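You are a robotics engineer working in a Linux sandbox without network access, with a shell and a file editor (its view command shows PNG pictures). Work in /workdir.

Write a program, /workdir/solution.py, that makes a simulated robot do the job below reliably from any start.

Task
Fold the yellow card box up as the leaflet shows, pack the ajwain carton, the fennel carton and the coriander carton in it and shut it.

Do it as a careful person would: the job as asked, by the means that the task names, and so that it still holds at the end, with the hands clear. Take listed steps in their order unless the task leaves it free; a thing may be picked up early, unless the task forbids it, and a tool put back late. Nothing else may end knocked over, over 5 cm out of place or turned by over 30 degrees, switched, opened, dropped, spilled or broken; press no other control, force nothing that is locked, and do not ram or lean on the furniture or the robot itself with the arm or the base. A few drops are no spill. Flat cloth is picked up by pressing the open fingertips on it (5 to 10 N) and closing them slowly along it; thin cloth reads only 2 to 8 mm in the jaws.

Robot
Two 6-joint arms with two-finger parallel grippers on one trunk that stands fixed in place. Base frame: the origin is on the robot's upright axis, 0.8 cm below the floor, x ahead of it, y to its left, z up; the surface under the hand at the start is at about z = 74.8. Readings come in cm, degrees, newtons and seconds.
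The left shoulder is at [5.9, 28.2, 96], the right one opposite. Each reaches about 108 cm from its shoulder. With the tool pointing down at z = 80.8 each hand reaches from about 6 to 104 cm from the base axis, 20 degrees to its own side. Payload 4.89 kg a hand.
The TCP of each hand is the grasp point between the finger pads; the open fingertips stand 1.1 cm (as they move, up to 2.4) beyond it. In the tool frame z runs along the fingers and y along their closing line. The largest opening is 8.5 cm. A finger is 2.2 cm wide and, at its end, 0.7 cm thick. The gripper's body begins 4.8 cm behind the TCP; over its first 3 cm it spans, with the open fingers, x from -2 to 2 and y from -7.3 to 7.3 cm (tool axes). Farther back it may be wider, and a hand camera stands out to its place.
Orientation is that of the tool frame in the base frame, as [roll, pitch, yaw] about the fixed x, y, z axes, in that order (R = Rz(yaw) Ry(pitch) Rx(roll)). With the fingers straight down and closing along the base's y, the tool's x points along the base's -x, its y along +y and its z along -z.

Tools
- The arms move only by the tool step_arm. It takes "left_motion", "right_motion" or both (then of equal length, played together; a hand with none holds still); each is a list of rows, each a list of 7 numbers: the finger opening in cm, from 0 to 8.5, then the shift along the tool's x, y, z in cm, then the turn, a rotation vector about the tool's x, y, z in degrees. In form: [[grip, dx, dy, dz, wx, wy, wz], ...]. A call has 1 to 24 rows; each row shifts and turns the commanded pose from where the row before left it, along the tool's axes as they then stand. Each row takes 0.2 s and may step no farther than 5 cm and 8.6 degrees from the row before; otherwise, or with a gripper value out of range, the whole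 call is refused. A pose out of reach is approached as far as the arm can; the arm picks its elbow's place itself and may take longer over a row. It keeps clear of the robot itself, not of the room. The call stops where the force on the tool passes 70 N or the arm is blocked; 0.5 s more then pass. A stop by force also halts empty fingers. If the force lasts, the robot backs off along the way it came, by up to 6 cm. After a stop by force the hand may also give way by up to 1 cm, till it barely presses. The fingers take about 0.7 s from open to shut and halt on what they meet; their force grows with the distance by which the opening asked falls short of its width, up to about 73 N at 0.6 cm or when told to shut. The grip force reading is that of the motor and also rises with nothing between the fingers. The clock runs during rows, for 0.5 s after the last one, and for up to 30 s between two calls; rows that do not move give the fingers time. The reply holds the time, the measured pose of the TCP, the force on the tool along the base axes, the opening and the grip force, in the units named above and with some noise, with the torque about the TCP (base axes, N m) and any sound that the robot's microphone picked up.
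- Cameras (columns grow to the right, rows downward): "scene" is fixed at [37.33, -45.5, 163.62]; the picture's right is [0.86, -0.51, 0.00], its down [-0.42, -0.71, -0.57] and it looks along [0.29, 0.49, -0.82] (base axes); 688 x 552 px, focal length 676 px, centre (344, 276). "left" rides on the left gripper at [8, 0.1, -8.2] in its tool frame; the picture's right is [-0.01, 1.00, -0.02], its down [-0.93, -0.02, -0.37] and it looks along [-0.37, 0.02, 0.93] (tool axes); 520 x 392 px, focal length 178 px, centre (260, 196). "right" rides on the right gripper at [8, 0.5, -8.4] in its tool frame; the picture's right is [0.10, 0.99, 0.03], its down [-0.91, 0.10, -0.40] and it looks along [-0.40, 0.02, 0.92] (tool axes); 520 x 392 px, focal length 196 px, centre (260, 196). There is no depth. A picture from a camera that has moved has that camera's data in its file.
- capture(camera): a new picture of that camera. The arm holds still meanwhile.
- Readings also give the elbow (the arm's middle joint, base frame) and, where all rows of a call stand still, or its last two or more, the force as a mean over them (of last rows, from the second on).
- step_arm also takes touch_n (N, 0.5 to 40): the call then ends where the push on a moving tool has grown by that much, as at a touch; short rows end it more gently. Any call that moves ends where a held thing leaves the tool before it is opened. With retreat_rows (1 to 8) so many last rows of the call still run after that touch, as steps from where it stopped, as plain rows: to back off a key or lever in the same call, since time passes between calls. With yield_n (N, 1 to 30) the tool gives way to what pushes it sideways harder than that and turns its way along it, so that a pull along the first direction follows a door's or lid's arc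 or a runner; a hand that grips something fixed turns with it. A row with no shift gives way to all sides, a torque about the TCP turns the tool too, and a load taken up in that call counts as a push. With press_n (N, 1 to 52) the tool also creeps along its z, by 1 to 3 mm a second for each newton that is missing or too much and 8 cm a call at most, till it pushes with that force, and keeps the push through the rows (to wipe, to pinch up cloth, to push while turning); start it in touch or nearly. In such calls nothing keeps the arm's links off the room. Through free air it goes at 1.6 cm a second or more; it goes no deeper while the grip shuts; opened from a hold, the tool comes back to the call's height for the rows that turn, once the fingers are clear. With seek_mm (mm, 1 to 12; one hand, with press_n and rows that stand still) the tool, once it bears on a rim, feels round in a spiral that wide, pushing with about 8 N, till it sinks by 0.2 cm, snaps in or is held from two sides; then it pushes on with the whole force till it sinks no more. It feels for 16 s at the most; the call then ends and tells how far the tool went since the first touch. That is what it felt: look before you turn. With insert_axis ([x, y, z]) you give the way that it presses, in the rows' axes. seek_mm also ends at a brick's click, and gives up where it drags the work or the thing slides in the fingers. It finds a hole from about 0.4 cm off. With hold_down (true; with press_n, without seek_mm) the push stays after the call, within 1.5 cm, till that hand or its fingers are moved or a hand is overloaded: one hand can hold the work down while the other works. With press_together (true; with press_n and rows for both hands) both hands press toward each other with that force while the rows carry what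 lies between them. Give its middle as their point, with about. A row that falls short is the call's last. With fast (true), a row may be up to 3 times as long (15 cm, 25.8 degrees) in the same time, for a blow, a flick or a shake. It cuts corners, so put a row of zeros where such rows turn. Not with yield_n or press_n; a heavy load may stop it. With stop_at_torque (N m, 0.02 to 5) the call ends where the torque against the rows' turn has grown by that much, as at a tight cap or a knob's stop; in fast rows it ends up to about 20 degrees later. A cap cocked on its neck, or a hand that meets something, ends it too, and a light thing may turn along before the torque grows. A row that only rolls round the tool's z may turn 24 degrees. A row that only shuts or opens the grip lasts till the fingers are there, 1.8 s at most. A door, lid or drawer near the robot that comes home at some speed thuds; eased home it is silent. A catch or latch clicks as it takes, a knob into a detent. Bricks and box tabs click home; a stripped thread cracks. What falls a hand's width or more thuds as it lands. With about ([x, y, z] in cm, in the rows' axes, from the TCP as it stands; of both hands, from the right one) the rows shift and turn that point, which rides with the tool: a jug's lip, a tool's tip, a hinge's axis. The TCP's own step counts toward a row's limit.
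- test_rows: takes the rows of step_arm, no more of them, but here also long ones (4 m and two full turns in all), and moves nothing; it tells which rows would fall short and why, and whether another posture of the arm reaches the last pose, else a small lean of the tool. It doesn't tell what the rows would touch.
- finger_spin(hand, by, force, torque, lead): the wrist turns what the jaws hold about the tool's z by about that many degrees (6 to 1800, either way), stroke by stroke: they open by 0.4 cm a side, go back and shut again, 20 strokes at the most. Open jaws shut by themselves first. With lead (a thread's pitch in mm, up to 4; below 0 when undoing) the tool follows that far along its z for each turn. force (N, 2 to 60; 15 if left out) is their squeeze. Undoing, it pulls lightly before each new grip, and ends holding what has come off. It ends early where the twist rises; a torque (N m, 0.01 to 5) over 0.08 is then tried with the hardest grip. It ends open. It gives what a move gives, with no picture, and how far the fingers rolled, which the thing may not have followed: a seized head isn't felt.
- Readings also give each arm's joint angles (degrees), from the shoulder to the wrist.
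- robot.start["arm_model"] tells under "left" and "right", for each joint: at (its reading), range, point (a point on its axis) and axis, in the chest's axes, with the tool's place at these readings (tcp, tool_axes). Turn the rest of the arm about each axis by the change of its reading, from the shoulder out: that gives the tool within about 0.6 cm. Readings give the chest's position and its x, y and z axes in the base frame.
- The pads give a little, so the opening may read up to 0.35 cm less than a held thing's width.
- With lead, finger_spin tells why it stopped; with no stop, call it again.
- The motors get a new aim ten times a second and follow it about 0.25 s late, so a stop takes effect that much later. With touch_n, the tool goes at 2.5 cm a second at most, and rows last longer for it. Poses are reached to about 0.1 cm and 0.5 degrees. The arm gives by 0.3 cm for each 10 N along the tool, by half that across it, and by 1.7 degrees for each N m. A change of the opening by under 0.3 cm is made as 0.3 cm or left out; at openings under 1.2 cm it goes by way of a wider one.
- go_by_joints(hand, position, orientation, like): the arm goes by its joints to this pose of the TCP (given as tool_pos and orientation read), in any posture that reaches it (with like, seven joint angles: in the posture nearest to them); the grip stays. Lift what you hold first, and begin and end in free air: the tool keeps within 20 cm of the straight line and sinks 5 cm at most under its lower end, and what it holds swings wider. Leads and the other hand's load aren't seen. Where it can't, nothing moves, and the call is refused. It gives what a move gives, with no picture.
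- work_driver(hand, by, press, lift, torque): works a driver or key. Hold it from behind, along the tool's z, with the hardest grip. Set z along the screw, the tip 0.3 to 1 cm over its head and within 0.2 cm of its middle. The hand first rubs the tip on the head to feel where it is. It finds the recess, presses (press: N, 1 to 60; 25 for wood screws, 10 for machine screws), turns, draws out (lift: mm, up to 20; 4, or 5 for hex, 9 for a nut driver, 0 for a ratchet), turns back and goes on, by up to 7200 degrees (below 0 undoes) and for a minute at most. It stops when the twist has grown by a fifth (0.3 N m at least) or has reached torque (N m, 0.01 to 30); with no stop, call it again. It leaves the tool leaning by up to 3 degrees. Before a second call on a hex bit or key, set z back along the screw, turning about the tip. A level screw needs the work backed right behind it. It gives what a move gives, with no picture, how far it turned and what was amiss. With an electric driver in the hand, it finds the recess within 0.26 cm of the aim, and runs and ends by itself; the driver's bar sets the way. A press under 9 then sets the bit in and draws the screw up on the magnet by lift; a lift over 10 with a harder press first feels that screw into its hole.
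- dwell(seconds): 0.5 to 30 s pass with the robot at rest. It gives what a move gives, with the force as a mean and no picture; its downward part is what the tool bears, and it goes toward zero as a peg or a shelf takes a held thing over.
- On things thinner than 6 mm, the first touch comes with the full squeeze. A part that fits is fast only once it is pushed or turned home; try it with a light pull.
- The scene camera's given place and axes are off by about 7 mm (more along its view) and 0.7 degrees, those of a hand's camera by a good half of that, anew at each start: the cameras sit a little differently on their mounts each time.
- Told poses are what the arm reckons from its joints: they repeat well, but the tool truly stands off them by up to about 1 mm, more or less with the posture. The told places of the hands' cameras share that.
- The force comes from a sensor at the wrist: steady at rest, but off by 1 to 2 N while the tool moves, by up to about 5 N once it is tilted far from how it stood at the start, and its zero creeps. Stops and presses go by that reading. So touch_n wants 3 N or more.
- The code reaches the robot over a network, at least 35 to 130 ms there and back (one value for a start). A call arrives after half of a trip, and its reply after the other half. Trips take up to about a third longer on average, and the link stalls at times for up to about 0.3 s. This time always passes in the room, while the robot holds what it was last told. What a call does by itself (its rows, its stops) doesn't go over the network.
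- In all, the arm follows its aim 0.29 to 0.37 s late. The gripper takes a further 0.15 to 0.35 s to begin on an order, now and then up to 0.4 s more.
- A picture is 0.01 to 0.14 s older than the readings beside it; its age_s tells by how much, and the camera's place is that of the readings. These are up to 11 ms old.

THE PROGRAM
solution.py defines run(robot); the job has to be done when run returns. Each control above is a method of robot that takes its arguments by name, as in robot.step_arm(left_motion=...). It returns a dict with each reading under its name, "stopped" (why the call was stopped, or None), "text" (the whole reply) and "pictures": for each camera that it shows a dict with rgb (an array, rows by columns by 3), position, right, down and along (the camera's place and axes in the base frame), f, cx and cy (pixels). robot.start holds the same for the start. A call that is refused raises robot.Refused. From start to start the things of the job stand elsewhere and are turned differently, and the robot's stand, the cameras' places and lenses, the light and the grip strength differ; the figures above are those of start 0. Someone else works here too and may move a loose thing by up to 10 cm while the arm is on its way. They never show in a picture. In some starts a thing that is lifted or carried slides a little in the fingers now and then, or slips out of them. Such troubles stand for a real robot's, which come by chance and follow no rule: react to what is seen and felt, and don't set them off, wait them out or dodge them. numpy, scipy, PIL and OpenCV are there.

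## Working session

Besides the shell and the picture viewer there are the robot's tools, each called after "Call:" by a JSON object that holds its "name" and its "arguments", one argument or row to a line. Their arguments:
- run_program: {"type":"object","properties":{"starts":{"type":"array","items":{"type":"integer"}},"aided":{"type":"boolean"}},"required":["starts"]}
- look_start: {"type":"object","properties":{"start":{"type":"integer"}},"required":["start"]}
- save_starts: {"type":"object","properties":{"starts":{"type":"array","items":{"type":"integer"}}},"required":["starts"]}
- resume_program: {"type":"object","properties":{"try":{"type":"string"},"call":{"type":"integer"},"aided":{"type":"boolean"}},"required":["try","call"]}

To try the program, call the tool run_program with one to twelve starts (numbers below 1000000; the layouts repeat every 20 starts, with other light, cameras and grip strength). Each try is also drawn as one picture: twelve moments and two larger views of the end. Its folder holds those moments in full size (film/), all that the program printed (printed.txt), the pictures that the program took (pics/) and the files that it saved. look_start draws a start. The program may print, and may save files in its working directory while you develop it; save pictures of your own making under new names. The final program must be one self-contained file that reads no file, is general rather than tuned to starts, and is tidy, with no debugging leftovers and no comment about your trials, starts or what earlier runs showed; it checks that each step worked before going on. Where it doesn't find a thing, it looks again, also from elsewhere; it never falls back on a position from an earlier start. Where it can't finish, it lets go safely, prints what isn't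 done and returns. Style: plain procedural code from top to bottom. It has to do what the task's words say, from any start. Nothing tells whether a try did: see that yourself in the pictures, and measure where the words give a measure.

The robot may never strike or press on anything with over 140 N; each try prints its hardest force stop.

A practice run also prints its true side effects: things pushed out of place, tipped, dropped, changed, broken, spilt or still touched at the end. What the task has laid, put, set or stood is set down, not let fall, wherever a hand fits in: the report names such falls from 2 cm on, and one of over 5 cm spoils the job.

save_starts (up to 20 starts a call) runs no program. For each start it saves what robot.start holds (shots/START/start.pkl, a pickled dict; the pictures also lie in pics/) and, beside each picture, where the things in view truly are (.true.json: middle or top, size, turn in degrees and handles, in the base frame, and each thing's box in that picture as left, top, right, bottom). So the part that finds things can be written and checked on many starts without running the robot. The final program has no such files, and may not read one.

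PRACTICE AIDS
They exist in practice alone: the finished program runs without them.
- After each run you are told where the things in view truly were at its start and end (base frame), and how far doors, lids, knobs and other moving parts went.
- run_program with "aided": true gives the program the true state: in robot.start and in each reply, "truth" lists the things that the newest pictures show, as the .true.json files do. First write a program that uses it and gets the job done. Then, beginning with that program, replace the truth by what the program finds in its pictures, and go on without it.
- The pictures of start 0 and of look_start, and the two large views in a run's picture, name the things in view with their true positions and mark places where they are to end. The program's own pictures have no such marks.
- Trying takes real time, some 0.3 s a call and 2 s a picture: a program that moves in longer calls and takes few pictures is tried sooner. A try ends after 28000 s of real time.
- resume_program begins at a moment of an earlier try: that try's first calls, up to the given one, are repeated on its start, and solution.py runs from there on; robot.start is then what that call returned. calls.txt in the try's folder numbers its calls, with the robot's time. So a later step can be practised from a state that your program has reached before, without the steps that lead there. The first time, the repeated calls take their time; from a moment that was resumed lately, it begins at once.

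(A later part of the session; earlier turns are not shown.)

```bash
cd /workdir; cat dev/m.py dev/dbg.py
```

```text
import re

import numpy as np
import cv2
from scipy.spatial.transform import Rotation

HANDS = {"left": 1, "right": -1}
DOWN = np.diag([-1.0, 1.0, -1.0])
UP = np.array([0.0, 0.0, 1.0])
S = {}


def vec(*v):
    return np.array(v, float)


def sind(a):
    return np.sin(np.radians(a))


def cosd(a):
    return np.cos(np.radians(a))


def turned(degrees):
    """Places and directions on the table are complex numbers, x + iy."""
    return np.exp(1j * np.radians(degrees))


def rot(degrees):
    return Rotation.from_rotvec(np.radians(degrees)).as_matrix()


def turn_between(a, b):
    return np.degrees(Rotation.from_matrix(a.T @ b).as_rotvec())


def aim(spin, lean_x=0.0, lean_y=0.0):
    """Tool axes: fingers down, spun about the upright, the wrist leaning toward +x and +y."""
    return rot(vec(-lean_y, lean_x, 0)) @ rot(UP * spin) @ DOWN


def aim_of(axes):
    swing = np.cross(UP, -axes[:, 2])
    size = np.linalg.norm(swing)
    swing = swing / max(size, 1e-9) * np.degrees(np.arctan2(size, -axes[2, 2]))
    twist = rot(swing).T @ axes @ DOWN
    return vec(np.degrees(np.arctan2(twist[1, 0], twist[0, 0])), swing[1], -swing[0])


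def tip_length(grip):
    return np.interp(grip, [0, 1, 2, 3, 4, 5, 6, 7, 8.5], [2.37, 2.4, 2.38, 2.32, 2.22, 2.06, 1.86, 1.6, 1.07])


def measured(hand):
    r = S["reply"]
    return vec(*r[hand + "_tool_pos"]), Rotation.from_euler("xyz", r[hand + "_orientation"], degrees=True).as_matrix()


def force(hand):
    return vec(*S["reply"][hand + "_ft_force"])


def begin(robot):
    S.update(robot=robot, reply=robot.start, events="", mount=dict.fromkeys(MOUNT, 0.0),
             cartons={}, felt={}, blocked=[], carrier=None, crease=None)
    S["pose"] = {h: (*measured(h), opening(h)) for h in HANDS}
    if "arm_model" not in robot.start: return  # DEV
    S["shoulder"] = {h: vec(*robot.start["chest position"]) + robot.start["arm_model"][h]["point"][0] for h in HANDS}


def steps(hand, waypoints, stride):
    """Splits the way into rows, enough of them for the fingers to be there too at each waypoint."""
    start, out = S["pose"][hand], []
    for end in waypoints:
        a, b = aim_of(start[1]), aim_of(end[1])
        n = int(np.ceil(max(np.linalg.norm(end[0] - start[0]) / stride, np.linalg.norm(b - a) / 8.4) - 1e-6))
        fingers = abs(end[2] - start[2])
        n = max(n, int(3 + fingers / 2.5) if n and fingers > 1.6 else 1)
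        while True:
            axes = [aim(*(a + (b - a) * k / n)) for k in range(n + 1)]
            if max(np.linalg.norm(turn_between(p, q)) for p, q in zip(axes, axes[1:])) < 8.55:
                break
            n += 1
        out += [(start[0] + (end[0] - start[0]) * k / n, axes[k], end[2]) for k in range(1, n + 1)]
        start = end
    return out


def opening(hand):
    return float(np.clip(S["reply"][hand + "_opening"], 0, 8.5))


def hand_spheres(pose):
    """Balls (centre and radius) that cover a hand: first its two fingers, then knuckles, body, camera and wrist."""
    p, axes, grip = pose
    tip = tip_length(grip)
    finger = [(grip / 2 + 0.4, tip - 0.8, 1.35), (grip / 2 + 0.6, tip - 2.7, 1.5), (grip / 2 + 1.8, tip - 4.8, 1.9),
              (grip / 4 + 3.8, tip / 2 - 6, 1.6), (5.8, -7.5, 1.5), (grip / 4 + 1, -5, 2)]
    balls = vec(*[(0, side * y, z, r) for y, z, r in finger for side in (1, -1)], (0, 0, -9.5, 4.2), (0, 0, -14, 4.2),
                (0, 0, -19, 4.2), (0, 0, -24, 6), (8.3, 0, -9.3, 2.8), (-5, 0, -9, 1.8))
    return np.c_[p + balls[:, :3] @ axes.T, balls[:, 3]]


def clearance(pose):
    """How far the gripper's knuckles, camera and wrist stay above the table."""
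    balls = hand_spheres(pose)[8:]
    return (balls[:, 2] - balls[:, 3]).min() - S["origin"][2]


def move(paths, stride=4.8, **options):
    """Takes the hands through their waypoints (TCP, axes, opening); returns why it stopped, if it did."""
    for _ in range(60):
        tracks = {h: steps(h, w, stride) for h, w in paths.items() if w}
        if not tracks:
            return None
        for track in tracks.values():
            if min(map(clearance, track)) < 0.5:
                raise RuntimeError("a hand would come too near the table")
        n = min(24, max(map(len, tracks.values())))
        rows = {}
        for h, track in tracks.items():
            track += [track[-1]] * (n - len(track))
            rows[h + "_motion"] = [[float(v) for v in (b[2], *(a[1].T @ (b[0] - a[0])), *turn_between(a[1], b[1]))]
                                   for a, b in zip([S["pose"][h]] + track, track[:n])]
        S["reply"] = S["robot"].step_arm(**rows, **options)
        S["events"] += S["reply"]["text"]
        sounds()  # DEV
        short = re.search(r"out of reach.*?row (\d+).*", S["reply"]["text"])
        stop = S["reply"]["stopped"]
        if short:
            n = int(short.group(1))
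            log("SHORT", short.group(0))  # DEV
        for h, track in tracks.items():
            S["pose"][h] = track[n - 1]
        if stop:
            row = re.search(r"row (\d+)", stop)
            n = int(row.group(1)) - 1 if row else n - 1
            for h, track in tracks.items():
                S["pose"][h] = (*measured(h), track[n][2])
            if "changed by as much" not in stop:
                log("STOP", stop[:70])  # DEV
            if "held thing left" not in stop:
                return stop
        if short:
            return short.group(0)
        paths = {h: track[n:] for h, track in tracks.items()}
    return "kept stopping"


def go(paths, stride=4.8, **options):
    """A move that has to run to its end, or to a touch if one is asked for; returns whether it touched."""
    stop = move(paths, stride, **options)
    if stop and not ("touch_n" in options and "changed by as much" in stop):
        raise RuntimeError("a move was cut short: " + stop)
    return bool(stop)


def wait(seconds):
    S["reply"] = S["robot"].dwell(seconds=seconds)


def resync(hand):
    S["pose"][hand] = (*measured(hand), S["pose"][hand][2])


def world(p):
    return S["origin"] + S["axes"] @ vec(*p)


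def local(p):
    return S["axes"].T @ (p - S["origin"])


def tip_pose(p, way, grip, finger=0):
    """The pose that puts the fingertips' middle (or the inner edge of finger +1 or -1) at p of the box frame."""
    axes = S["axes"] @ aim(*way)
    return world(p) - axes @ vec(0, finger * grip / 2, tip_length(grip)), axes, grip


def tip_now(hand, finger=0):
    p, axes = measured(hand)
    grip = max(0.0, S["reply"][hand + "_opening"])
    return local(p + axes @ vec(0, finger * grip / 2, tip_length(grip)))


def shifted(hand, by, grip=None):
    p, axes, g = S["pose"][hand]
    return p + S["axes"] @ vec(*by), axes, g if grip is None else grip


def hold_down(hand, newtons, path=None):
    """Presses straight down, along the path if there is one, and keeps pressing."""
    down = S["pose"][hand][1].T @ -UP
    go({hand: path or [S["pose"][hand]] * 2}, press_n=newtons, hold_down=True, insert_axis=[float(v) for v in down])
    resync(hand)


def lift(hand, by=9.0):
    resync(hand)
    go({hand: [shifted(hand, UP * by)]})
    resync(hand)


import pickle,traceback,base64,time
np.set_printoptions(suppress=True,linewidth=200,precision=2)
D=dict(n=0,T={},last={},raw=[])
NAMES={'far side':'right side','near side':'left side','flap':'lid flap','far wing':'right lid wing','near wing':'left lid wing'}
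def tname(k): return NAMES.get(k,k.replace('far','right').replace('near','left'))
def ab(k): return {'far wing':'fW','near wing':'nW'}.get(k,''.join(w[0] for w in k.split()))
def log(*a):
    with open('log.txt','a') as f: print(*a,file=f)
def truth(r):
    t=r.get('truth') or []
    if isinstance(t,dict): t=t['things']
    D['last']={x['name'].replace('yellow card box','').strip() or 'box':x for x in t}; D['T'].update(D['last'])
def tpose():
    T=D['last']; M={'left side':(-9.15,0),'right side':(9.15,0),'front wall':(0,-8.65),'back wall':(0,8.65)}
    if 'box' not in T: return None
    b=T['box']
    if sum(k in T for k in M)<2: return vec(*b['centre'][:2],b['centre'][2]-.15,b['yaw'])
    P=np.array([complex(*M[k]) for k in M if k in T]+[0]); Q=np.array([complex(*T[k]['pivot'][:2]) for k in M if k in T]+[complex(*b['centre'][:2])])
    a=np.angle(((Q-Q.mean())*np.conj(P-P.mean())).sum()); c=Q.mean()-P.mean()*np.exp(1j*a)
    return vec(c.real,c.imag,(sum(b['foot_top_z'])+b['centre'][2]-.45)/3,np.degrees(a))
def off():
    p=tpose()
    if p is None: return ''
    e=local(p[:3]); return f"| {e[0]:.1f} {e[1]:.1f} {(p[3]-S['box']['yaw']+180)%360-180:.1f}"+(f" TILT{D['last']['box']['tilt']}" if D['last']['box']['tilt'] else '')
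def ang():
    T=D['last']; new={k:T[tname(k)]['now'] for k in CREASES if tname(k) in T}; old=D.setdefault('ang',{})
    s=' '.join(f"{ab(k)}={v:.0f}" for k,v in new.items() if abs(v-old.get(k,0))>2); old.update({k:v for k,v in new.items() if abs(v-old.get(k,0))>2}); return s
def rep(tag,h='right',finger=0):
    log(f"{S['reply']['time']:.0f}",tag,h[0],' '.join(f'{v:.2f}' for v in tip_now(h,finger)),f"g{S['reply'][h+'_opening']:.1f}",'F'+','.join(f'{v:.0f}' for v in S['axes'].T@force(h)),ang(),off())
def grab(c):
    r=S['robot'].capture(camera=c); truth(r); return r['pictures'][c]
def sounds():
    truth(S['reply'])
    s=[l for l in S['reply']['text'].split('\n') if not l.startswith(('left_','right_','chest','time','stop','left joints','right joints'))]
    if s: log('TEXT',[l[:110] for l in s])
def note(shots,before,after,loose):
    D['n']+=1
    pickle.dump(dict(shots=[{k:(v.astype(np.float16) if k=='rgb' else v) for k,v in s.items() if k not in CHANNELS} for s in shots],before=before,after=dict(after),loose=loose,T=D['T'],pose=tpose(),S={k:v for k,v in S.items() if k not in('robot','reply','events')}),open(f"look{D['n']:03d}.pkl",'wb'))
    a=f"{S['reply']['time']:.0f} look{D['n']} {after['thing']} a{agreement(shots,after):.2f} at {after['x']:.1f},{after['y']:.1f},{after['yaw']:.0f}"
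    if after['thing']=='box':
        p=tpose()
        if p is not None: a+=f" err {after['x']-p[0]:.1f} {after['y']-p[1]:.1f} {after['z']-p[2]:.1f} {(after['yaw']-p[3]+180)%360-180:.1f}"
        log(a,*[f"{ab(k)}{after[k]:.0f}/{D['T'].get(tname(k),{}).get('now',-1):.0f}" for k in loose if k in CREASES and loose[k]>4])
    else:
        u=D['T'].get(after['thing']+' carton')
        log(a,f"w{after['width']:.2f}",*([f"err {after['x']-u['centre'][0]:.1f} {after['y']-u['centre'][1]:.1f} {(after['yaw']-u['yaw']+90)%180-90:.0f} w{u['size'][1]} tilt{u['tilt']}"] if u else []))
def scan(shots,expected):
    for k in expected:
        t=D['last'].get(tname(k))
        if t and abs(t['now']-S['box'][k])>10: log('  WRONG',k,round(S['box'][k]),t['now'])


def save(k): pickle.dump((k,{k:v for k,v in S.items() if k not in('robot','reply','events')}),open(f'state{k}.pkl','wb'))
def skip(k,name):
    if RESUME:
        first,st=pickle.loads(base64.b64decode(RESUME)); st.pop('pose')
        if k<first: return True
        if k==first: S.update(st)
    if k>LAST: return True
    log(f"== {k} {name} t={S['reply']['time']}"); save(k)
def failed(e):
    log('AGAIN',repr(e)[:200],[f'{f.name}:{f.lineno}' for f in traceback.extract_tb(e.__traceback__)][1:]); rep('end','left'); rep('end'); [grab(c) for c in ('left','right','scene')]
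def finish():
    log(f"== done t={S['reply']['time']}"); save(LAST+1); grab('scene'); log(*[(k[:3],np.round(local(vec(*u['centre'])),1),u['tilt']) for k,u in D['T'].items() if 'carton' in k]); D['ang']={}; log(ang()); return LAST<9
```

```bash
cd /workdir; sed -n '/== 5/,$p' runs/060_start28/log.txt | cut -c1-230 | head -70
```

```text
== 5 fold the front wall t=268.9
273 table r -0.01 -19.44 0.01 g7.5 F1,1,2 nfe=69 | 0.1 0.0 -0.2
275 edge r -0.01 -18.69 0.01 g7.7 F-2,-14,2  | 0.1 0.0 -0.2
278 lifted r 0.00 -14.40 7.38 g7.5 F-1,-4,2 fw=30 wt=30 iw=14 | 0.1 0.0 -0.2
279 off r -0.04 -16.02 8.12 g7.5 F-0,0,-0 fw=10 wt=10 iw=0 | 0.1 0.0 -0.2
284 tipped r 0.03 -2.00 7.75 g5.5 F-1,-1,5 fw=98 wt=37 iw=14 fs=70 ffe=116 ns=70 nfe=116 | 0.1 0.0 -0.3
STOP stopped in row 2 (left hand): the held thing left the tool; the comman
  scan front wall [47, 16, 0]:177 [41, 21, 6]:186
291 look32 box a0.72 at 55.7,23.0,9 err 0.0 0.0 0.0 -0.1 fw48/48 wt16/15 fs69/69 ns70/69 iw-0/1
302 side held l 9.15 2.50 2.35 g0.3 F-4,-4,10 fw=5 wt=18 iw=0 fs=89 ffe=60 nfe=69 | -0.1 0.0 -0.1
304 (80, 25, 5, -10.8) r -3.76 -9.39 8.07 g8.5 F-1,0,-0  | -0.0 0.0 0.2
305 (82, 26, 5, -9.25) r -3.84 -9.16 8.12 g7.3 F-2,1,-0 ns=90 | 0.0 0.1 0.1
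307 (87, 87, 8, -9.25) r -4.20 -6.26 5.20 g5.9 F-1,-0,-1  | 0.1 0.2 -0.4
312 swung r -2.66 -5.19 5.20 g5.7 F-1,0,-0 ns=77 | 0.0 0.1 -0.4
320 pinched r -2.75 -6.03 1.45 g2.9 F-1,1,0  | 0.0 0.1 -0.6
327 shut 270 r -2.69 -8.11 1.81 g0.5 F-0,1,-0  | 0.0 0.1 -0.3
328 back 90 r -2.81 -8.11 1.78 g0.5 F-1,-0,-0  | 0.0 0.1 -0.4
330 back -90 r -2.74 -8.10 1.79 g0.5 F-0,1,-0  | 0.0 0.1 -0.4
331 back -270 r -2.81 -8.11 1.75 g0.5 F-0,1,0  | 0.0 0.1 -0.4
332 back -450 r -2.70 -8.11 1.80 g0.5 F-0,1,-0  | 0.0 0.1 -0.4
334 back -630 r -2.79 -8.10 1.82 g0.5 F-1,1,0  | 0.1 0.1 -0.3
336 released r -2.73 -7.99 9.11 g4.0 F-0,1,-1  | 0.1 0.1 -0.3
338 pressed r 0.04 -8.01 3.90 g0.0 F-1,0,1  | 0.1 0.1 -0.3
346 shut 90 r -2.77 -7.81 1.87 g0.8 F-1,0,-1  | 0.1 0.1 -0.3
347 back -90 r -2.72 -7.87 1.93 g0.8 F-0,1,-0  | 0.1 0.1 -0.3
349 back -270 r -2.75 -7.97 1.90 g0.8 F-0,0,-1  | 0.1 0.1 -0.3
350 back -450 r -2.72 -7.94 1.96 g0.8 F-0,1,-0  | 0.1 0.1 -0.3
351 back -630 r -2.80 -7.94 1.92 g0.8 F-1,1,-0  | 0.1 0.1 -0.3
353 back -810 r -2.73 -7.96 1.91 g0.8 F-0,1,-1  | 0.1 0.1 -0.3
355 released r -2.69 -8.01 9.18 g4.0 F0,0,-0 nfe=65 | 0.1 0.1 -0.3
357 pressed r -4.03 -7.97 3.66 g0.0 F-1,1,0  | 0.1 0.1 -0.3
365 shut 90 r -2.76 -7.80 1.98 g0.8 F-1,1,0  | 0.1 0.1 -0.3
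366 back -90 r -2.78 -7.92 1.93 g0.8 F-1,1,0  | 0.1 0.1 -0.3
368 back -270 r -2.76 -7.93 1.91 g0.8 F-1,1,-0  | 0.1 0.1 -0.3
369 back -450 r -2.76 -7.92 1.93 g0.8 F0,1,-0  | 0.1 0.1 -0.3
371 back -630 r -2.77 -7.94 1.93 g0.8 F-1,-0,-0  | 0.1 0.1 -0.3
372 back -810 r -2.76 -7.91 1.98 g0.8 F-0,1,-1  | 0.1 0.1 -0.3
375 released r -2.68 -7.95 9.18 g4.0 F-0,0,-0  | 0.1 0.1 -0.3
377 pressed r 1.99 -8.02 3.36 g0.0 F-1,1,-0  | 0.1 0.1 -0.3
384 shut 90 r -2.74 -7.91 1.96 g0.8 F-1,1,0  | 0.1 0.1 -0.3
385 back -90 r -2.72 -7.91 2.00 g0.8 F-0,1,0  | 0.1 0.1 -0.3
387 back -270 r -2.72 -7.89 1.99 g0.8 F-1,0,-0  | 0.1 0.1 -0.3
388 back -450 r -2.74 -7.92 2.04 g0.8 F-0,1,-1  | 0.1 0.1 -0.3
390 back -630 r -2.75 -7.91 2.01 g0.8 F-1,1,-0  | 0.1 0.1 -0.3
391 back -810 r -2.70 -7.94 2.04 g0.8 F-1,1,-1  | 0.1 0.1 -0.3
394 released r -2.73 -7.95 9.21 g4.0 F-1,-0,-1  | 0.1 0.1 -0.3
396 pressed r -1.02 -7.95 3.11 g0.0 F-1,1,0  | 0.1 0.1 -0.3
AGAIN RuntimeError('the tabs of the inner wall do not click home') ['fold_front:1176']
397 end l 9.26 2.48 2.33 g0.3 F-1,-2,8  | 0.1 0.1 -0.3
397 end r -1.00 -7.93 9.23 g0.0 F-1,1,-1  | 0.1 0.1 -0.3
411 look33 box a0.44 at 55.5,23.3,9 err -0.1 -0.1 0.0 -0.3
  scan front wall [90, 90, 90]:47 [19, 7, 5]:109
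422 look34 box a0.52 at 55.5,23.4,9 err -0.1 0.0 0.0 -0.1 fw20/18 wt7/18 iw6/0
  WRONG wall top 7 18.1
428 look35 box a0.37 at 55.6,23.5,9 err 0.0 0.1 0.0 -0.1
441 look36 box a0.43 at 55.5,23.5,9 err -0.1 0.2 0.0 0.1
453 tipped r -0.03 -2.10 7.59 g5.5 F-0,-1,5 fw=98 wt=42 iw=11 fs=70 ffe=118 ns=71 nfe=117 | 0.1 -0.2 -0.1
STOP stopped in row 2 (left hand): the held thing left the tool; the comman
  scan front wall [47, 16, 6]:175 [50, 15, 0]:123
460 look37 box a0.69 at 55.6,23.3,9 err 0.0 0.0 0.0 -0.1 fw47/47 wt16/20 iw5/2 fs69/70 ns71/71
471 side held l 9.23 2.41 2.44 g0.3 F-2,-5,8 fw=5 wt=18 iw=-1 fs=90 ffe=59 nfe=69 | 0.0 -0.0 -0.1
473 (80, 25, 5, -10.8) r -3.83 -9.52 8.19 g8.5 F-1,0,-1  | 0.0 -0.0 -0.1
474 (82, 26, 5, -9.25) r -3.93 -9.15 8.20 g7.3 F-2,-0,-0 ns=87 | 0.0 0.0 -0.1
476 (87, 87, 8, -9.25) r -4.25 -6.27 5.23 g6.0 F-1,1,-0  | 0.1 0.1 -0.4
480 swung r -2.73 -5.29 5.22 g5.6 F-1,0,-1 ns=77 | 0.1 0.0 -0.1
488 pinched r -2.76 -6.09 1.48 g2.8 F-1,0,-0  | 0.0 0.0 -0.1
496 shut 270 r -2.72 -8.23 1.91 g0.5 F-1,0,-0  | 0.0 0.1 -0.3
498 back 90 r -2.73 -8.17 1.92 g0.5 F-1,-0,-1  | 0.0 0.1 -0.3
499 back -90 r -2.70 -8.20 1.90 g0.5 F-1,1,-1  | 0.1 0.1 -0.1
500 back -270 r -2.79 -8.16 1.92 g0.5 F-1,1,-0  | 0.1 0.1 -0.1
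```

```bash
cd /workdir; grep -h "side held" runs/060_*/log.txt runs/057_*/log.txt | cut -c1-150; grep -B1 -h "side held" runs/060_*/log.txt | grep look | cut -c1-150; ls runs/060_start28/film; sed -n '/== 7/,$p' runs/060_start31/log.txt | cut -c1-250 | head -30
```

```text
459 side held l 9.20 2.48 2.23 g0.3 F-2,-2,11 fw=44 wt=17 iw=1 fs=90 ffe=86 nfe=70 | 0.1 -0.1 0.2
300 side held l 9.20 2.50 2.28 g0.3 F-1,-2,14 fw=43 wt=17 iw=1 fs=90 ffe=86 nfe=70 | 0.0 0.1 -0.1
328 side held l 9.16 2.44 2.34 g0.3 F-4,-1,10 fw=44 wt=15 iw=1 fs=90 ffe=87 nfe=69 | 0.0 -0.0 -0.3
256 side held l 9.11 2.39 2.45 g0.3 F-5,-1,9 fw=42 wt=16 iw=1 fs=90 ffe=86 nfe=70 | -0.1 0.0 -0.0
348 side held l 9.14 2.46 2.29 g0.3 F-1,-0,10 fw=44 wt=16 iw=1 fs=90 ffe=86 nfe=69 | -0.0 0.1 -0.3
400 side held l 9.18 2.49 2.13 g0.3 F-2,0,10 fw=45 wt=16 iw=1 fs=90 ffe=86 nfe=70 | 0.1 0.0 -0.1
302 side held l 9.15 2.50 2.35 g0.3 F-4,-4,10 fw=5 wt=18 iw=0 fs=89 ffe=60 nfe=69 | -0.1 0.0 -0.1
471 side held l 9.23 2.41 2.44 g0.3 F-2,-5,8 fw=5 wt=18 iw=-1 fs=90 ffe=59 nfe=69 | 0.0 -0.0 -0.1
640 side held l 9.06 2.46 2.30 g0.3 F-3,-2,11 fw=5 wt=19 iw=-1 fs=90 ffe=59 nfe=69 | -0.1 -0.0 0.3
810 side held l 9.10 2.45 2.31 g0.3 F-3,-2,12 fw=6 wt=19 iw=-0 fs=89 ffe=60 nfe=69 | -0.1 0.0 0.0
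410 side held l 9.19 2.47 2.25 g0.3 F-2,-1,10 fw=44 wt=16 iw=1 fs=90 ffe=87 nfe=70 | 0.0 0.0 -0.3
292 side held l 9.11 2.50 2.26 g0.3 F-1,-3,13 fw=44 wt=16 iw=1 fs=90 ffe=87 nfe=69 | -0.0 0.1 0.2
300 side held l 9.16 2.44 2.20 g0.3 F-3,-1,12 fw=45 wt=17 iw=1 fs=90 ffe=87 nfe=70 | 0.1 0.0 -0.1
272 side held l 9.15 2.39 2.31 g0.3 F-1,0,8 fw=42 wt=16 iw=1 fs=90 ffe=86 nfe=70 | -0.0 -0.1 0.1
480 side held l 9.25 2.49 2.19 g0.3 F-4,1,16 fw=44 wt=17 iw=1 fs=90 ffe=86 nfe=70 | 0.0 0.0 -0.4
358 side held l 9.10 2.50 2.23 g0.3 F-2,-2,9 fw=45 wt=17 iw=1 fs=90 ffe=87 nfe=70 | -0.0 0.0 -0.0
584 side held l 9.16 2.63 2.20 g0.3 F-2,-2,9 fw=7 iw=23 fs=90 | 0.0 0.3 -0.2
714 side held l 9.24 2.48 2.15 g0.3 F-1,-2,10 fw=7 fs=90 | 0.1 0.4 0.0
229 side held l 9.20 2.49 2.19 g0.3 F-2,1,15 fw=44 wt=16 iw=1 fs=90 ffe=87 nfe=70 | 0.1 0.1 -0.1
286 side held l 9.21 2.45 2.25 g0.3 F-3,-1,9 fw=44 wt=16 iw=1 fs=90 ffe=87 nfe=69 | 0.1 -0.1 0.0
434 side held l 9.02 2.39 1.82 g0.3 F-2,-1,10 fw=38 wt=75 iw=26 ffe=86 ns=77 nfe=70 | -0.1 -0.1 -0.2
475 side held l 9.24 2.56 2.15 g0.3 F-3,-2,9 fw=45 wt=60 iw=12 ns=76 nfe=74 | 0.1 -0.1 0.3
511 side held l 9.24 2.58 2.20 g0.3 F-1,-1,8 fw=46 wt=60 nfe=74 | 0.1 -0.0 0.1
243 side held l 9.05 2.52 2.30 g0.3 F-5,-2,10 fw=41 wt=16 iw=1 fs=90 ffe=86 nfe=70 | -0.1 0.0 -0.0
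310 side held l 9.24 2.41 2.19 g0.3 F0,-2,7 fw=43 wt=53 ffe=87 ns=82 nfe=79 | 0.1 0.1 -0.1
350 side held l 9.12 2.62 2.17 g0.3 F-2,-1,9 fw=34 wt=46 iw=31 fs=90 ns=77 nfe=70 | -0.1 0.2 -0.7
479 side held l 9.17 2.51 2.30 g0.3 F-3,-1,9 fw=7 fs=89 ffe=68 | -0.0 0.0 0.2
253 side held l 9.20 2.50 2.33 g0.3 F-0,-2,9 fw=44 wt=17 iw=1 fs=90 ffe=87 nfe=70 | -0.0 0.0 -0.2
312 side held l 9.16 2.48 2.26 g0.3 F-0,3,12 fw=44 wt=16 iw=1 fs=90 ffe=86 nfe=69 | 0.0 0.2 -0.2
247 side held l 9.18 2.48 2.33 g0.3 F-1,2,9 fw=45 wt=17 iw=1 fs=90 ffe=86 nfe=70 | 0.0 -0.0 -0.1
415 side held l 9.13 2.44 2.30 g0.3 F-4,0,11 fw=45 wt=16 iw=1 fs=90 ffe=87 nfe=69 | -0.0 -0.1 0.1
240 side held l 9.14 2.47 2.23 g0.3 F-2,-1,10 fw=45 wt=17 iw=1 fs=90 ffe=87 nfe=70 | 0.0 -0.1 0.1
254 side held l 9.01 2.50 2.20 g0.3 F-5,1,11 fw=42 wt=14 iw=1 fs=88 ffe=84 nfe=69 | -0.3 0.1 -0.4
307 side held l 9.15 2.38 2.21 g0.3 F0,1,9 fw=44 wt=16 iw=1 fs=90 ffe=87 nfe=70 | -0.0 0.1 -0.5
343 side held l 9.20 2.45 2.27 g0.3 F-1,-3,9 fw=44 wt=17 iw=1 fs=90 ffe=87 nfe=71 | -0.0 -0.0 -0.3
466 side held l 9.15 2.53 1.75 g0.3 F-4,-0,14 fw=48 wt=50 iw=61 ffe=87 ns=82 nfe=80 | -0.0 -0.1 0.5
503 side held l 9.19 2.47 2.22 g0.3 F-4,0,14 fw=48 wt=46 iw=50 fs=90 ns=77 nfe=76 | 0.0 0.1 0.0
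540 side held l 9.26 2.51 2.15 g0.3 F0,-3,7 fw=48 wt=46 iw=48 ns=77 nfe=76 | 0.1 0.0 0.2
447 look45 box a0.72 at 56.3,8.3,2 err -0.1 0.0 0.1 -0.1 fw47/47 wt18/17 iw2/1 fs72/72 ns72/72
289 look29 box a0.66 at 63.0,21.3,-11 err -0.1 -0.0 0.0 0.0 fw48/47 wt17/17 fs72/72 ns73/73 iw1/1
318 look30 box a0.72 at 71.5,16.5,-13 err 0.0 0.1 0.0 0.3 fw48/47 wt15/16 fs71/72 ns72/72 iw-1/1
244 look24 box a0.71 at 67.0,0.8,-2 err 0.0 -0.0 0.0 -0.1 fw49/47 wt15/16 fs71/72 ns72/72 iw-1/1
337 look33 box a0.73 at 71.4,10.8,-2 err 0.0 -0.1 0.0 -0.3 fw49/47 wt15/17 fs71/72 ns72/72 iw-1/1
389 look40 box a0.78 at 62.7,18.1,11 err -0.0 -0.1 0.0 0.1 fw48/47 wt17/16 iw-2/1 fs71/71 ns72/72
291 look32 box a0.72 at 55.7,23.0,9 err 0.0 0.0 0.0 -0.1 fw48/48 wt16/15 fs69/69 ns70/69 iw-0/1
460 look37 box a0.69 at 55.6,23.3,9 err 0.0 0.0 0.0 -0.1 fw47/47 wt16/20 iw5/2 fs69/70 ns71/71
629 look42 box a0.68 at 55.5,23.6,9 err -0.0 -0.0 0.0 -0.3 fw48/47 wt15/20 iw5/2 fs69/69 ns71/70
798 look47 box a0.69 at 55.4,23.9,10 err -0.1 0.0 0.0 -0.1 fw48/46 wt15/20 iw4/2 fs68/69 ns72/71
398 look40 box a0.73 at 57.9,21.9,-7 err -0.0 0.0 0.0 -0.4 fw47/47 wt16/16 fs73/72 ns72/72 iw0/1
281 look29 box a0.72 at 62.0,21.4,-12 err -0.0 -0.0 0.1 -0.2 fw48/47 wt16/16 fs71/71 ns71/71 iw0/1
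289 look28 box a0.75 at 66.0,6.2,3 err 0.0 0.0 -0.1 0.1 fw48/47 wt16/17 iw-0/1 fs73/73 ns74/73
261 look25 box a0.71 at 61.5,6.5,-10 err 0.1 0.1 0.0 0.2 fw49/47 wt16/16 fs70/71 ns71/71 iw-0/1
468 look40 box a0.72 at 70.4,3.6,6 err 0.1 0.1 0.0 -0.2 fw47/47 wt16/17 fs73/73 ns73/73 iw1/1
00_0s.png
01_34s.png
02_74s.png
03_114s.png
04_164s.png
05_239s.png
06_336s.png
07_451s.png
08_597s.png
09_699s.png
10_818s.png
11_916s.png
== 7 fold the wings and the flap t=502.7
511 gripped l -11.89 22.44 10.81 g0.3 F-2,-2,0 bw=37 fbe=86 nbe=86 | 0.2 -0.1 0.3
524 twisted l -5.81 21.62 11.94 g0.3 F-3,4,1 f=-36 nW=151 | 0.2 -0.0 0.3
  scan near wing [89]:102 [90]:77
534 look44 box a0.75 at 57.7,22.5,-5 err -0.1 0.2 0.0 -0.7 f-17/-19 nW89/90
540 gripped l 11.81 23.14 9.73 g0.3 F-1,1,0 bw=33 f=-19 | 0.1 -0.1 0.7
TEXT ['left hand out of reach, approached as far as the arm can: row 20 (row 20: joint 6 at its end (1 is at the shou']
SHORT out of reach, approached as far as the arm can: row 20 (row 20: joint 6 at its end (1 is at the shoulder); short by 0.6 cm and 7.0 degrees)
AGAIN RuntimeError('a move was cut short: out of reach, approached as far as the arm can: row 20 (row 20: joint 6 at its end (1 is at the shoulder); short by 0.6 cm and 7.0 degrees)') ['fold_lid:1297', 'insist:1004', 'twist_panel:1284', 'go:155']
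544 end l 6.16 22.03 11.26 g0.3 F2,0,2 f=-22 fW=146 | 0.1 -0.2 0.2
544 end r 0.21 -0.23 0.61 g3.0 F0,-2,30  | 0.1 -0.2 0.2
TEXT ['left hand out of reach, approached as far as the arm can: row 2 (row 2: joint 6 at its end (1 is at the should']
SHORT out of reach, approached as far as the arm can: row 2 (row 2: joint 6 at its end (1 is at the shoulder); short by 3.2 cm and 1.0 degrees)
560 look45 box a0.48 at 57.7,22.3,-5 err 0.0 -0.0 0.0 0.3
  scan far wing [-1]:119 [75]:165
564 look46 box a0.68 at 57.6,22.3,-5 err -0.1 0.0 0.0 -0.4 fW75/76
576 gripped l 10.55 21.03 8.90 g0.3 F-4,1,1 bw=26 l=-2 f=-19 fW=74 | 0.5 0.1 -1.5
TEXT ['left hand out of reach, approached as far as the arm can: row 19 (row 19: joint 6 at its end (1 is at the shou']
SHORT out of reach, approached as far as the arm can: row 19 (row 19: joint 6 at its end (1 is at the shoulder); short by 0.5 cm and 4.0 degrees)
AGAIN RuntimeError('a move was cut short: out of reach, approached as far as the arm can: row 19 (row 19: joint 6 at its end (1 is at the shoulder); short by 0.5 cm and 4.0 degrees)') ['fold_lid:1297', 'insist:1004', 'twist_panel:1284', 'go:155']
580 end l 7.55 21.66 7.85 g0.3 F7,0,3 bw=21 l=3 fbe=84 fW=137 nbe=82 | 0.4 0.1 -1.4
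580 end r -0.06 0.06 0.61 g3.1 F-1,-2,31  | 0.4 0.1 -1.4
TEXT ['left hand out of reach, approached as far as the arm can: row 2 (row 2: joint 6 at its end (1 is at the should']
SHORT out of reach, approached as far as the arm can: row 2 (row 2: joint 6 at its end (1 is at the shoulder); short by 3.3 cm and 1.0 degrees)
596 look47 box a0.54 at 57.8,22.4,-6 err -0.0 -0.0 0.0 0.6
  scan far wing [76]:154 [74]:151
601 look48 box a0.71 at 57.7,22.5,-7 err -0.1 0.1 0.0 -0.4 fW76/77
612 gripped l 10.72 22.15 6.62 g0.3 F-4,1,0 bw=17 l=-3 fW=80 nbe=80 | 0.6 0.1 -2.4
TEXT ['left hand out of reach, approached as far as the arm can: row 15 (row 15: joint 6 at its end (1 is at the shou']
SHORT out of reach, approached as far as the arm can: row 15 (row 15: joint 6 at its end (1 is at the shoulder); short by 0.3 cm and 4.0 degrees)
```

```bash
cd /workdir; cat dev/p.py
```

```text
def lookout(hand, ahead=58, aside=38, spin=0):
    return vec(ahead, HANDS[hand] * aside, S["box"]["z"] + 32), aim(HANDS[hand] * spin), 8.5


def seek_box(loose={}):
    """Looks for the box from high up, from one place after another."""
    for ahead, aside, spin in ((58, 32, 0), (60, 24, -70), (68, 45, -30), (48, 30, 30)):
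        go({hand: [lookout(hand, ahead, aside, spin)] for hand in HANDS})
        if locate_box(pictures(*HANDS), loose):
            return
    raise RuntimeError("the box is not to be seen")


def seek_carton(name):
    for ahead, aside, spin in ((64, 12, -70), (48, 25, 0), (72, 30, 40), (62, -8, -90), (56, 40, -110)):
        go({"left": [lookout("left", 55, 55)], "right": [lookout("right", ahead, aside, spin)]})
        if locate_carton(pictures("right"), name):
            return
    raise RuntimeError(f"the {name} carton is not to be seen")


def survey():
    """Finds the blank, the table's height and edges, the leaflet and the cartons, and how the cameras sit."""
    set_box(dict(thing="box", x=65, y=10, z=74.0, yaw=0, **dict.fromkeys(CREASES, 0.0)))
    shots = [view(hand, S["robot"].start["pictures"][hand]) for hand in HANDS]
    for left, right in (((60, 40, 0), (50, 26, 0)), ((58, 28, -70), (64, 16, -70))):
        go({"left": [lookout("left", *left)], "right": [lookout("right", *right)]})
        shots += pictures(*HANDS)
    set_box(best_fit(shots, search(shots, S["box"]), dict(x=3, y=3, z=2, yaw=6)))
    if not locate_box(shots, {"z": 1, **MOUNT}):
        seek_box({"z": 2})
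    hand, other = sorted(HANDS, key=lambda h: np.linalg.norm(S["shoulder"][h] - S["origin"]))
    above = lambda z: tip_pose((0, 3, z), (-S["box"]["yaw"] - 50 * HANDS[hand], 0, 0), 4)
    go({hand: [above(12), above(2.5)], other: [lookout(other)]})
    if not go({hand: [above(-2)]}, 0.2, touch_n=4):
        raise RuntimeError("the table is not where it was seen")
    set_box({**S["box"], "z": S["box"]["z"] + tip_now(hand)[2] - CARD})
    set_box(fit(shots, S["box"], {"x": 2, "y": 2, "yaw": 6, **MOUNT}, (8, 5, 3, 2, 2)))
    go({hand: [above(15), lookout(hand)]})
    survey_table(shots)
    for name in CARTONS:
        if not locate_carton(shots[1::2], name):
            seek_carton(name)
    if not locate_box(pictures(*HANDS)):
        seek_box()


def slack(hand, pose, shift=0j, turn=1 + 0j):
    """What a pose leaves to spare of the arm's reach and of the gap to the leaflet, once it is turned and shifted on the table."""
    p, axes, _ = pose
    shoulder, along = S["shoulder"][hand], complex(*axes[:2, 2]) * turn
    wrist = shift + turn * complex(*p[:2]) - 24.2 * along - complex(*shoulder[:2])
    ahead = np.sqrt(np.maximum(abs(wrist) ** 2 - 13.4 ** 2, 1))
    heading = wrist / (ahead - 13.4j * HANDS[hand])
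    last_link = -axes[2, 2] + 1j * (along / heading).real
    stretch = abs(ahead + 1j * (p[2] - 24.2 * axes[2, 2] - shoulder[2]) - 10 * last_link / abs(last_link))
    gaps = [leaflet_gap(shift + turn * complex(x, y), z - S["box"]["z"]) - radius for x, y, z, radius in hand_spheres(pose)]
    return np.min([81 - stretch, stretch - 18] + gaps, 0)


def carton_pose(carton, way, height, grip):
    """The pose with the fingertips on either side of a carton, that high above its foot."""
    axes = aim(*way)
    return vec(carton["x"], carton["y"], carton["z"] + height) - axes[:, 2] * tip_length(carton["width"]), axes, grip


def carton_outline(carton):
    corners = np.outer((1, -1), carton["length"] * vec(-0.5, 0, 0.5) + 0.5j * carton["width"]).ravel()
    return place(carton) + turned(carton["yaw"]) * corners


def choose_grasp(carton):
    options = []
    for hand, side in HANDS.items():
        toward = turned(np.angle(complex(*S["shoulder"][hand][:2]) - place(carton), deg=True))
        for spin in np.arange((carton["yaw"] + 130) % 180 - 130, 130, 180):
            for lean in (0, 4, 8, 12):
                way = (spin, lean * toward.real, lean * toward.imag)
                spare = min(slack(hand, carton_pose(carton, way, height, carton["width"] + 1.4)) for height in (0.95, 8))
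                options.append((min(spare, 0.8) - 0.04 * lean - 0.001 * abs(spin + 40 * side) - 0.2 * side, hand, way))
    return max(options)[1:]


def make_room(hand, spots):
    """A pose for the other hand that is out of the way while this one works at those spots."""
    other = "left" if hand == "right" else "right"
    return {other: [lookout(other, 55, max(40, max(np.imag(spots) * HANDS[other]) + 38))]}


def squeeze(hand):
    return S["reply"][hand + "_finger_force"]


def pick_carton(name):
    """Takes hold of a carton, closing in small steps till it is just felt and seen to come along; returns whether it did."""
    carton = S["cartons"][name]
    hand, way = choose_grasp(carton)
    hover = carton_pose(carton, way, 8, 8.5)
    high = hover[0] + UP * 10 + 0.05 * (S["shoulder"][hand] - hover[0]), *hover[1:]
    far = np.linalg.norm(hover[0] - S["pose"][hand][0]) > 12
    go({hand: [high] * int(far) + [hover], **make_room(hand, [place(carton), place(S["box"])])})
    if not locate_carton(pictures(hand), name):
        go({hand: [high]})
        seek_carton(name)
        return False
    seen = S["cartons"][name]
    twist = (seen["yaw"] - way[0] + 90) % 180 - 90
    if abs(place(seen) - place(carton)) > 2 or abs(twist) > 12:
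        return False
    at = lambda height, grip: carton_pose(seen, (way[0] + twist, *way[1:]), height, grip)
    wide = seen["width"] + 1.2
    go({hand: [at(8, wide), at(seen["height"] + 0.8, wide)]})
    shots, play, flat = pictures(hand), dict(x=0.3, y=0.3, z=0.2, yaw=2), seen["width"] > 3
    log("  near", name, round(agreement(shots, fit(shots, seen, play, (10, 6, 3))), 2))  # DEV
    if agreement(shots, fit(shots, seen, play, (10, 6, 3))) > 0.25 and not go({hand: [at(0.95, wide)]}, 0.5, touch_n=4):
        for grip in min(seen["width"], S["felt"].get(flat, 8)) + np.arange(0.1, -0.4, -0.02):
            go({hand: [at(0.95, grip + 0.45), at(0.95, grip)]})
            log(f"  grip {grip:.2f} {squeeze(hand)}")  # DEV
            if squeeze(hand) > 0.45:
                go({hand: [at(2.5, grip)]})
                shots = pictures(hand)
                log("  raised", *[round(evidence(shots, fit(shots, {**seen, "z": seen["z"] + up}, play))) for up in (0, 1.55)], [round(u["centre"][2] - seen["z"], 1) for k, u in D["T"].items() if name in k])  # DEV
                if best_fit(shots, [seen, {**seen, "z": seen["z"] + 1.55}], play)["z"] > seen["z"] + 0.8:
                    S["felt"][flat], S["carrier"] = grip, hand
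                    return True
                go({hand: [at(0.95, grip)]})
    go({hand: [shifted(hand, (0, 0, 0), wide), at(8, wide)]})
    return False


def move_carton(name, spot, spin, into_box=False):
    """Sets a carton down at a spot, its length along the given spin of the hand, and makes sure that it lies there."""
    for _ in range(7):
        if not pick_carton(name):
            continue
        hand, carton = S["carrier"], S["cartons"][name]
        grip = S["pose"][hand][2]
        there = {**carton, "x": spot.real, "y": spot.imag, "z": S["box"]["z"] + CARD * into_box}
        at = lambda height, wider=0, shift=0j: carton_pose(nudged(there, shift), (spin, 0, 0), height, grip + wider)
        if not into_box:
            path = [shifted(hand, UP * 1.7), at(4.2)]
        elif abs(place(carton) - place(S["box"])) < 19 or local(vec(carton["x"], carton["y"], 0))[1] > -14:
            path = [shifted(hand, UP * 4.4), at(6.7)]
        else:
            path = [shifted(hand, UP * 1.7), at(4, 0, -17 * turned(spin)), at(6.7, 0, -16 * turned(spin)), at(6.7)]
        go({hand: path}, 2.5)
        log(f"  carried {squeeze(hand)}")  # DEV
        go({hand: [at(0.95)]}, 0.5, touch_n=4)
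        S["carrier"] = None
        go({hand: [shifted(hand, (0, 0, 0), grip + 0.55), at(7, 0.55), at(13, 8.5 - grip)]})
        if not locate_carton(pictures(hand), name):
            seek_carton(name)
        miss = (place(S["cartons"][name]) - spot) / turned(spin)
        if abs(miss.real) < 1.5 and abs(miss.imag) < 0.6 and abs(sind(S["cartons"][name]["yaw"] - spin)) < 0.15:
            return
    raise RuntimeError(f"the {name} carton could not be set down in its place")


def room(needs, centre, turn):
    """What the box would leave to spare at other places: for the hands' poses, and for spots that have to be on the table."""
    poses, spots = needs
    by = turn / turned(S["box"]["yaw"])
    spare = [slack(hand, pose, centre - by * place(S["box"]), by) for hand, pose in poses]
    spare += [measure(centre + turn * spot) for spot in spots for measure in (on_table, leaflet_gap)]
    return np.min(spare + [(18 - abs(np.angle(turn, deg=True))) / 2, centre.imag + 4], 0)


def room_here(needs):
    return room(needs, place(S["box"]), turned(S["box"]["yaw"]))


def carton_room(centre, turn, names=CARTONS):
    return np.min([beside_blank((spot - centre) / turn) for name in names for spot in carton_outline(S["cartons"][name])], 0)


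def best_place(needs, least_gap=-np.inf):
    """The place and turn for the box with enough to spare, at least that gap to the cartons and a short way to go."""
    x, y, yaw = (v.ravel() for v in np.mgrid[50:85:0.5, -5:30:1.0, -16:17:2.0])
    centre, turn = x + 1j * y, turned(yaw)
    way = abs(centre - place(S["box"])) + 15 * abs(turn - turned(S["box"]["yaw"]))
    gap = carton_room(centre, turn)
    k = np.argmax(np.minimum(room(needs, centre, turn), 3) + 0.03 * np.clip(gap, -8, 5) - 0.02 * way - 100 * (gap < least_gap))
    return centre[k], turn[k]


def park_carton(name, centre, turn):
    """Puts a carton where it is clear of the blank, as that lies now and as it is to lie."""
    spots = GRID[::2, ::2].reshape(-1, 2) @ (1, 1j)
    clear = np.minimum(beside_blank((spots - centre) / turn) - 3, beside_blank((spots - place(S["box"])) / turned(S["box"]["yaw"])))
    spare = [on_table(spots) - 7, leaflet_gap(spots) - 12, clear - 7]
    spare += [abs(spots - spot) - 7.5 for other in CARTONS if other != name for spot in carton_outline(S["cartons"][other])]
    for hand in ("right", choose_grasp(S["cartons"][name])[0]):
        spare.append(23 - abs(abs(spots - complex(*S["shoulder"][hand][:2])) - 62))
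    score = 10 * np.minimum(np.min(spare, 0), 0) + np.minimum(clear, 20) - 0.1 * abs(spots - centre + 30j) - 10 * (spots.imag > centre.imag)
    move_carton(name, spots[score.argmax()], np.angle(-S["front"][1], deg=True))


def push_arcs():
    """Pushes with two fingertips on an edge, which the blank follows without slipping: the spot and inward direction
    of the edge, and the shift and turn of the box frame along the way."""
    edges = [(-19.05j, 1j), (33.71j, -1j), (12.64 + 23j, -1), (-12.64 + 23j, 1)]
    for name, side in (("far side", 1), ("near side", -1)):
        if S["box"][name] < 3:
            edges += [(complex(side * 13.92, y), -side) for y in (-8, -1, 6.5)]
    middle, gyration, travel = 7j, 17.5, np.r_[0:8:1.0, 8:29:2.0]
    rows = [(spot, inward, inward * turned(slant), spot + 1j * inward * offset - middle)
            for spot, inward in edges for slant in (-12, 0, 12) for offset in (-2.5, 0, 2.5)]
    spot, inward, way, arm = np.array(rows).T[..., None]
    angle = (np.conj(arm) * way).imag / gyration ** 2 * travel
    turn = np.exp(1j * angle)
    return spot, inward, middle + way * travel * np.exp(0.5j * angle) * np.sinc(angle / 2 / np.pi) - turn * middle, turn


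def blank_room(centre, turn):
    """How far the sliding blank is from the leaflet, the cartons and from tipping off the table."""
    corners = [complex(side * x, y) for side in (1, -1) for x, y in ((8.8, -19), (13.8, -14), (14, 12), (12.7, 28), (7, 33.7))]
    foot, out = S["leaflet"]
    spare = [leaflet_gap(centre + turn * corner) for corner in corners]
    spare += [beside_blank((foot + end * out - centre) / turn) for end in (-21.5j, 21.5j)]
    middle = centre + 6.5j * turn
    return np.min(spare + [carton_room(centre, turn), on_table(middle) - 6, 25 - ((middle - foot) / out).imag], 0)


def pusher_room(spot, across):
    """What each hand has to spare at the spots, its fingers spread along the given direction, both on the table or both beyond it."""
    fingers = np.array([spot + 4 * across, spot - 4 * across])
    inside = on_table(fingers)
    spare = [np.maximum(inside.min(0) - 1.8, -inside.max(0) - 3.5), *(leaflet_gap(fingers) - 2)]
    spare += [leaflet_gap(spot + knuckle * across, 4) - 3 for knuckle in (7, -7)]
    spare += [abs(fingers - p).min(0) - 3.5 for carton in S["cartons"].values() for p in carton_outline(carton)]
    spare += [abs(spot - blocked) - 5 for blocked in S["blocked"]] + [spot.real - 16]
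    left, right = (abs(spot - complex(*S["shoulder"][hand][:2])) for hand in HANDS)
    return np.array([np.min(spare + [89.5 - own, own - 28.5, other - 36], 0) for own, other in ((left, right), (right, left))])


def plan_push(needs, goal, goal_turn):
    """The first of a short series of pushes to a place with enough room: the hand, its spots and its ways; None if there is none."""
    spot, inward, shift, twist = push_arcs()
    start, start_turn = place(S["box"]), turned(S["box"]["yaw"])
    enough, margin = min(room(needs, goal, goal_turn), 3) - 0.8, min(blank_room(start, start_turn) - 0.1, 1)
    beam, visited = [(start, start_turn, 0, None)], []
    for depth in range(10):
        centre, turn = (np.array([node[k] for node in beam])[:, None, None] for k in (0, 1))
        centre, turn = centre + turn * shift, turn * twist
        able = pusher_room(centre + turn * (spot - 1.4 * inward), 1j * inward * turn) > min(depth, 0.7)
        able = np.logical_and.accumulate(able & (blank_room(centre, turn) > margin), -1)
        nodes = np.argwhere(able.any(0))
        centre, turn = centre[able.any(0)], turn[able.any(0)]
        cost = abs(centre - goal + 6.5j * (turn - goal_turn)) + 30 * abs(np.angle(turn / goal_turn))
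        near = np.flatnonzero(cost < 25)
        spare = np.minimum(room(needs, centre[near], turn[near]), carton_room(centre[near], turn[near]) - 1.5)
        cost[near] = np.where(spare > enough, -100 - 3 * np.minimum(spare, 3.5), cost[near])
        effort = np.array([node[2] for node in beam])[nodes[:, 0]] + 0.15 * nodes[:, 2]
        cost += effort
        cells = np.round(centre / 3) + 1000 * np.round(np.angle(turn) / 0.15)
        order = np.argsort(cost)
        order = order[~np.isin(cells[order], visited) | (cost[order] < 0)]
        chosen = order[np.sort(np.unique(cells[order], return_index=True)[1])[:100]]
        visited += list(cells[chosen])
        beam = [(centre[k], turn[k], effort[k], beam[parent][3] or (arc, step, able[:, parent, arc, step]))
                for k, (parent, arc, step) in zip(chosen, nodes[chosen])]
        if not beam:
            return None
        if cost.min() < 0:
            arc, step, hands = beam[0][3]
            turns = start_turn * twist[arc, :step + 1]
            spots = start + start_turn * shift[arc, :step + 1] + turns * (spot[arc] - 1.1 * inward[arc])
            hand = max(np.array(list(HANDS))[hands], key=lambda h: HANDS[h] * (spots.imag.mean() - 5))
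            S["depth"] = depth + 1  # DEV
            S["planned"] = start + start_turn * shift[arc, step], turns[-1]  # DEV
            return str(hand), spots, turns * inward[arc]
    return None


def push_blank(hand, spots, inward):
    spins = np.degrees(np.unwrap(np.angle(inward)))
    spins -= 180 * np.round(spins.mean() / 180)
    at = lambda spot, spin, z: (vec(spot.real, spot.imag, S["box"]["z"] + z + tip_length(7)), aim(spin), 7)
    first, last = spots[0] - 0.7 * inward[0], spots[-1] - 0.4 * inward[-1]
    home = complex(*S["shoulder"][hand][:2]) - spots
    home *= 0.18 * (1 - 55 / abs(home))
    go({hand: [at(first + home[0], spins[0], 16), at(first, spins[0], 6)], **make_room(hand, spots)})
    before = S["box"]
    if not locate_box(pictures(*HANDS)) or abs(place(S["box"]) - place(before)) + abs(S["box"]["yaw"] - before["yaw"]) / 4 < 1.5:
        go({hand: [at(first, spins[0], 1)]})
        go({hand: [at(first, spins[0], -1)]}, 0.25, touch_n=3)
        press = {"press_n": 4} if on_table(first) > 0 else {}
        go({hand: [at(spot, spin, tip_now(hand)[2]) for spot, spin in zip(spots, spins)]}, 1.5, **press)
        resync(hand)
        go({hand: [at(last, spins[-1], 0.3), at(last, spins[-1], 6), at(last + home[-1], spins[-1], 16)]})
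        log("  planned", np.round(S["planned"][0], 1), round(np.angle(S["planned"][1], deg=True)), S["depth"], hand)  # DEV


def place_blank():
    """Slides the blank to where both hands can work on it, after moving cartons that lie in the way.
    The ends of a push that is cut short stay barred for later ones."""
    for _ in range(16):
        needs = blank_needs()
        goal = best_place(needs)
        here = place(S["box"]), turned(S["box"]["yaw"])
        placed = room(needs, *here) > min(room(needs, *goal), 3) - 1.6
        log("  room", np.round(room(needs, *here), 1), np.round(room(needs, *goal), 1), goal[0], round(np.angle(goal[1], deg=True)))  # DEV
        in_way = [name for name in CARTONS if carton_room(*(here if placed else goal), [name]) < (2.5 if placed else 4.5)]
        if in_way:
            park_carton(in_way[0], *(here if placed else goal))
        elif placed:
            return
        else:
            push = plan_push(needs, *goal)
            if push:
                S["blocked"] += [push[1][0], push[1][-1]]
                push_blank(*push)
                del S["blocked"][-2:]
            else:
                park_carton(min(CARTONS, key=lambda name: carton_room(*here, [name])), *goal)
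        seek_box()
    raise RuntimeError("the blank could not be brought within reach")
```

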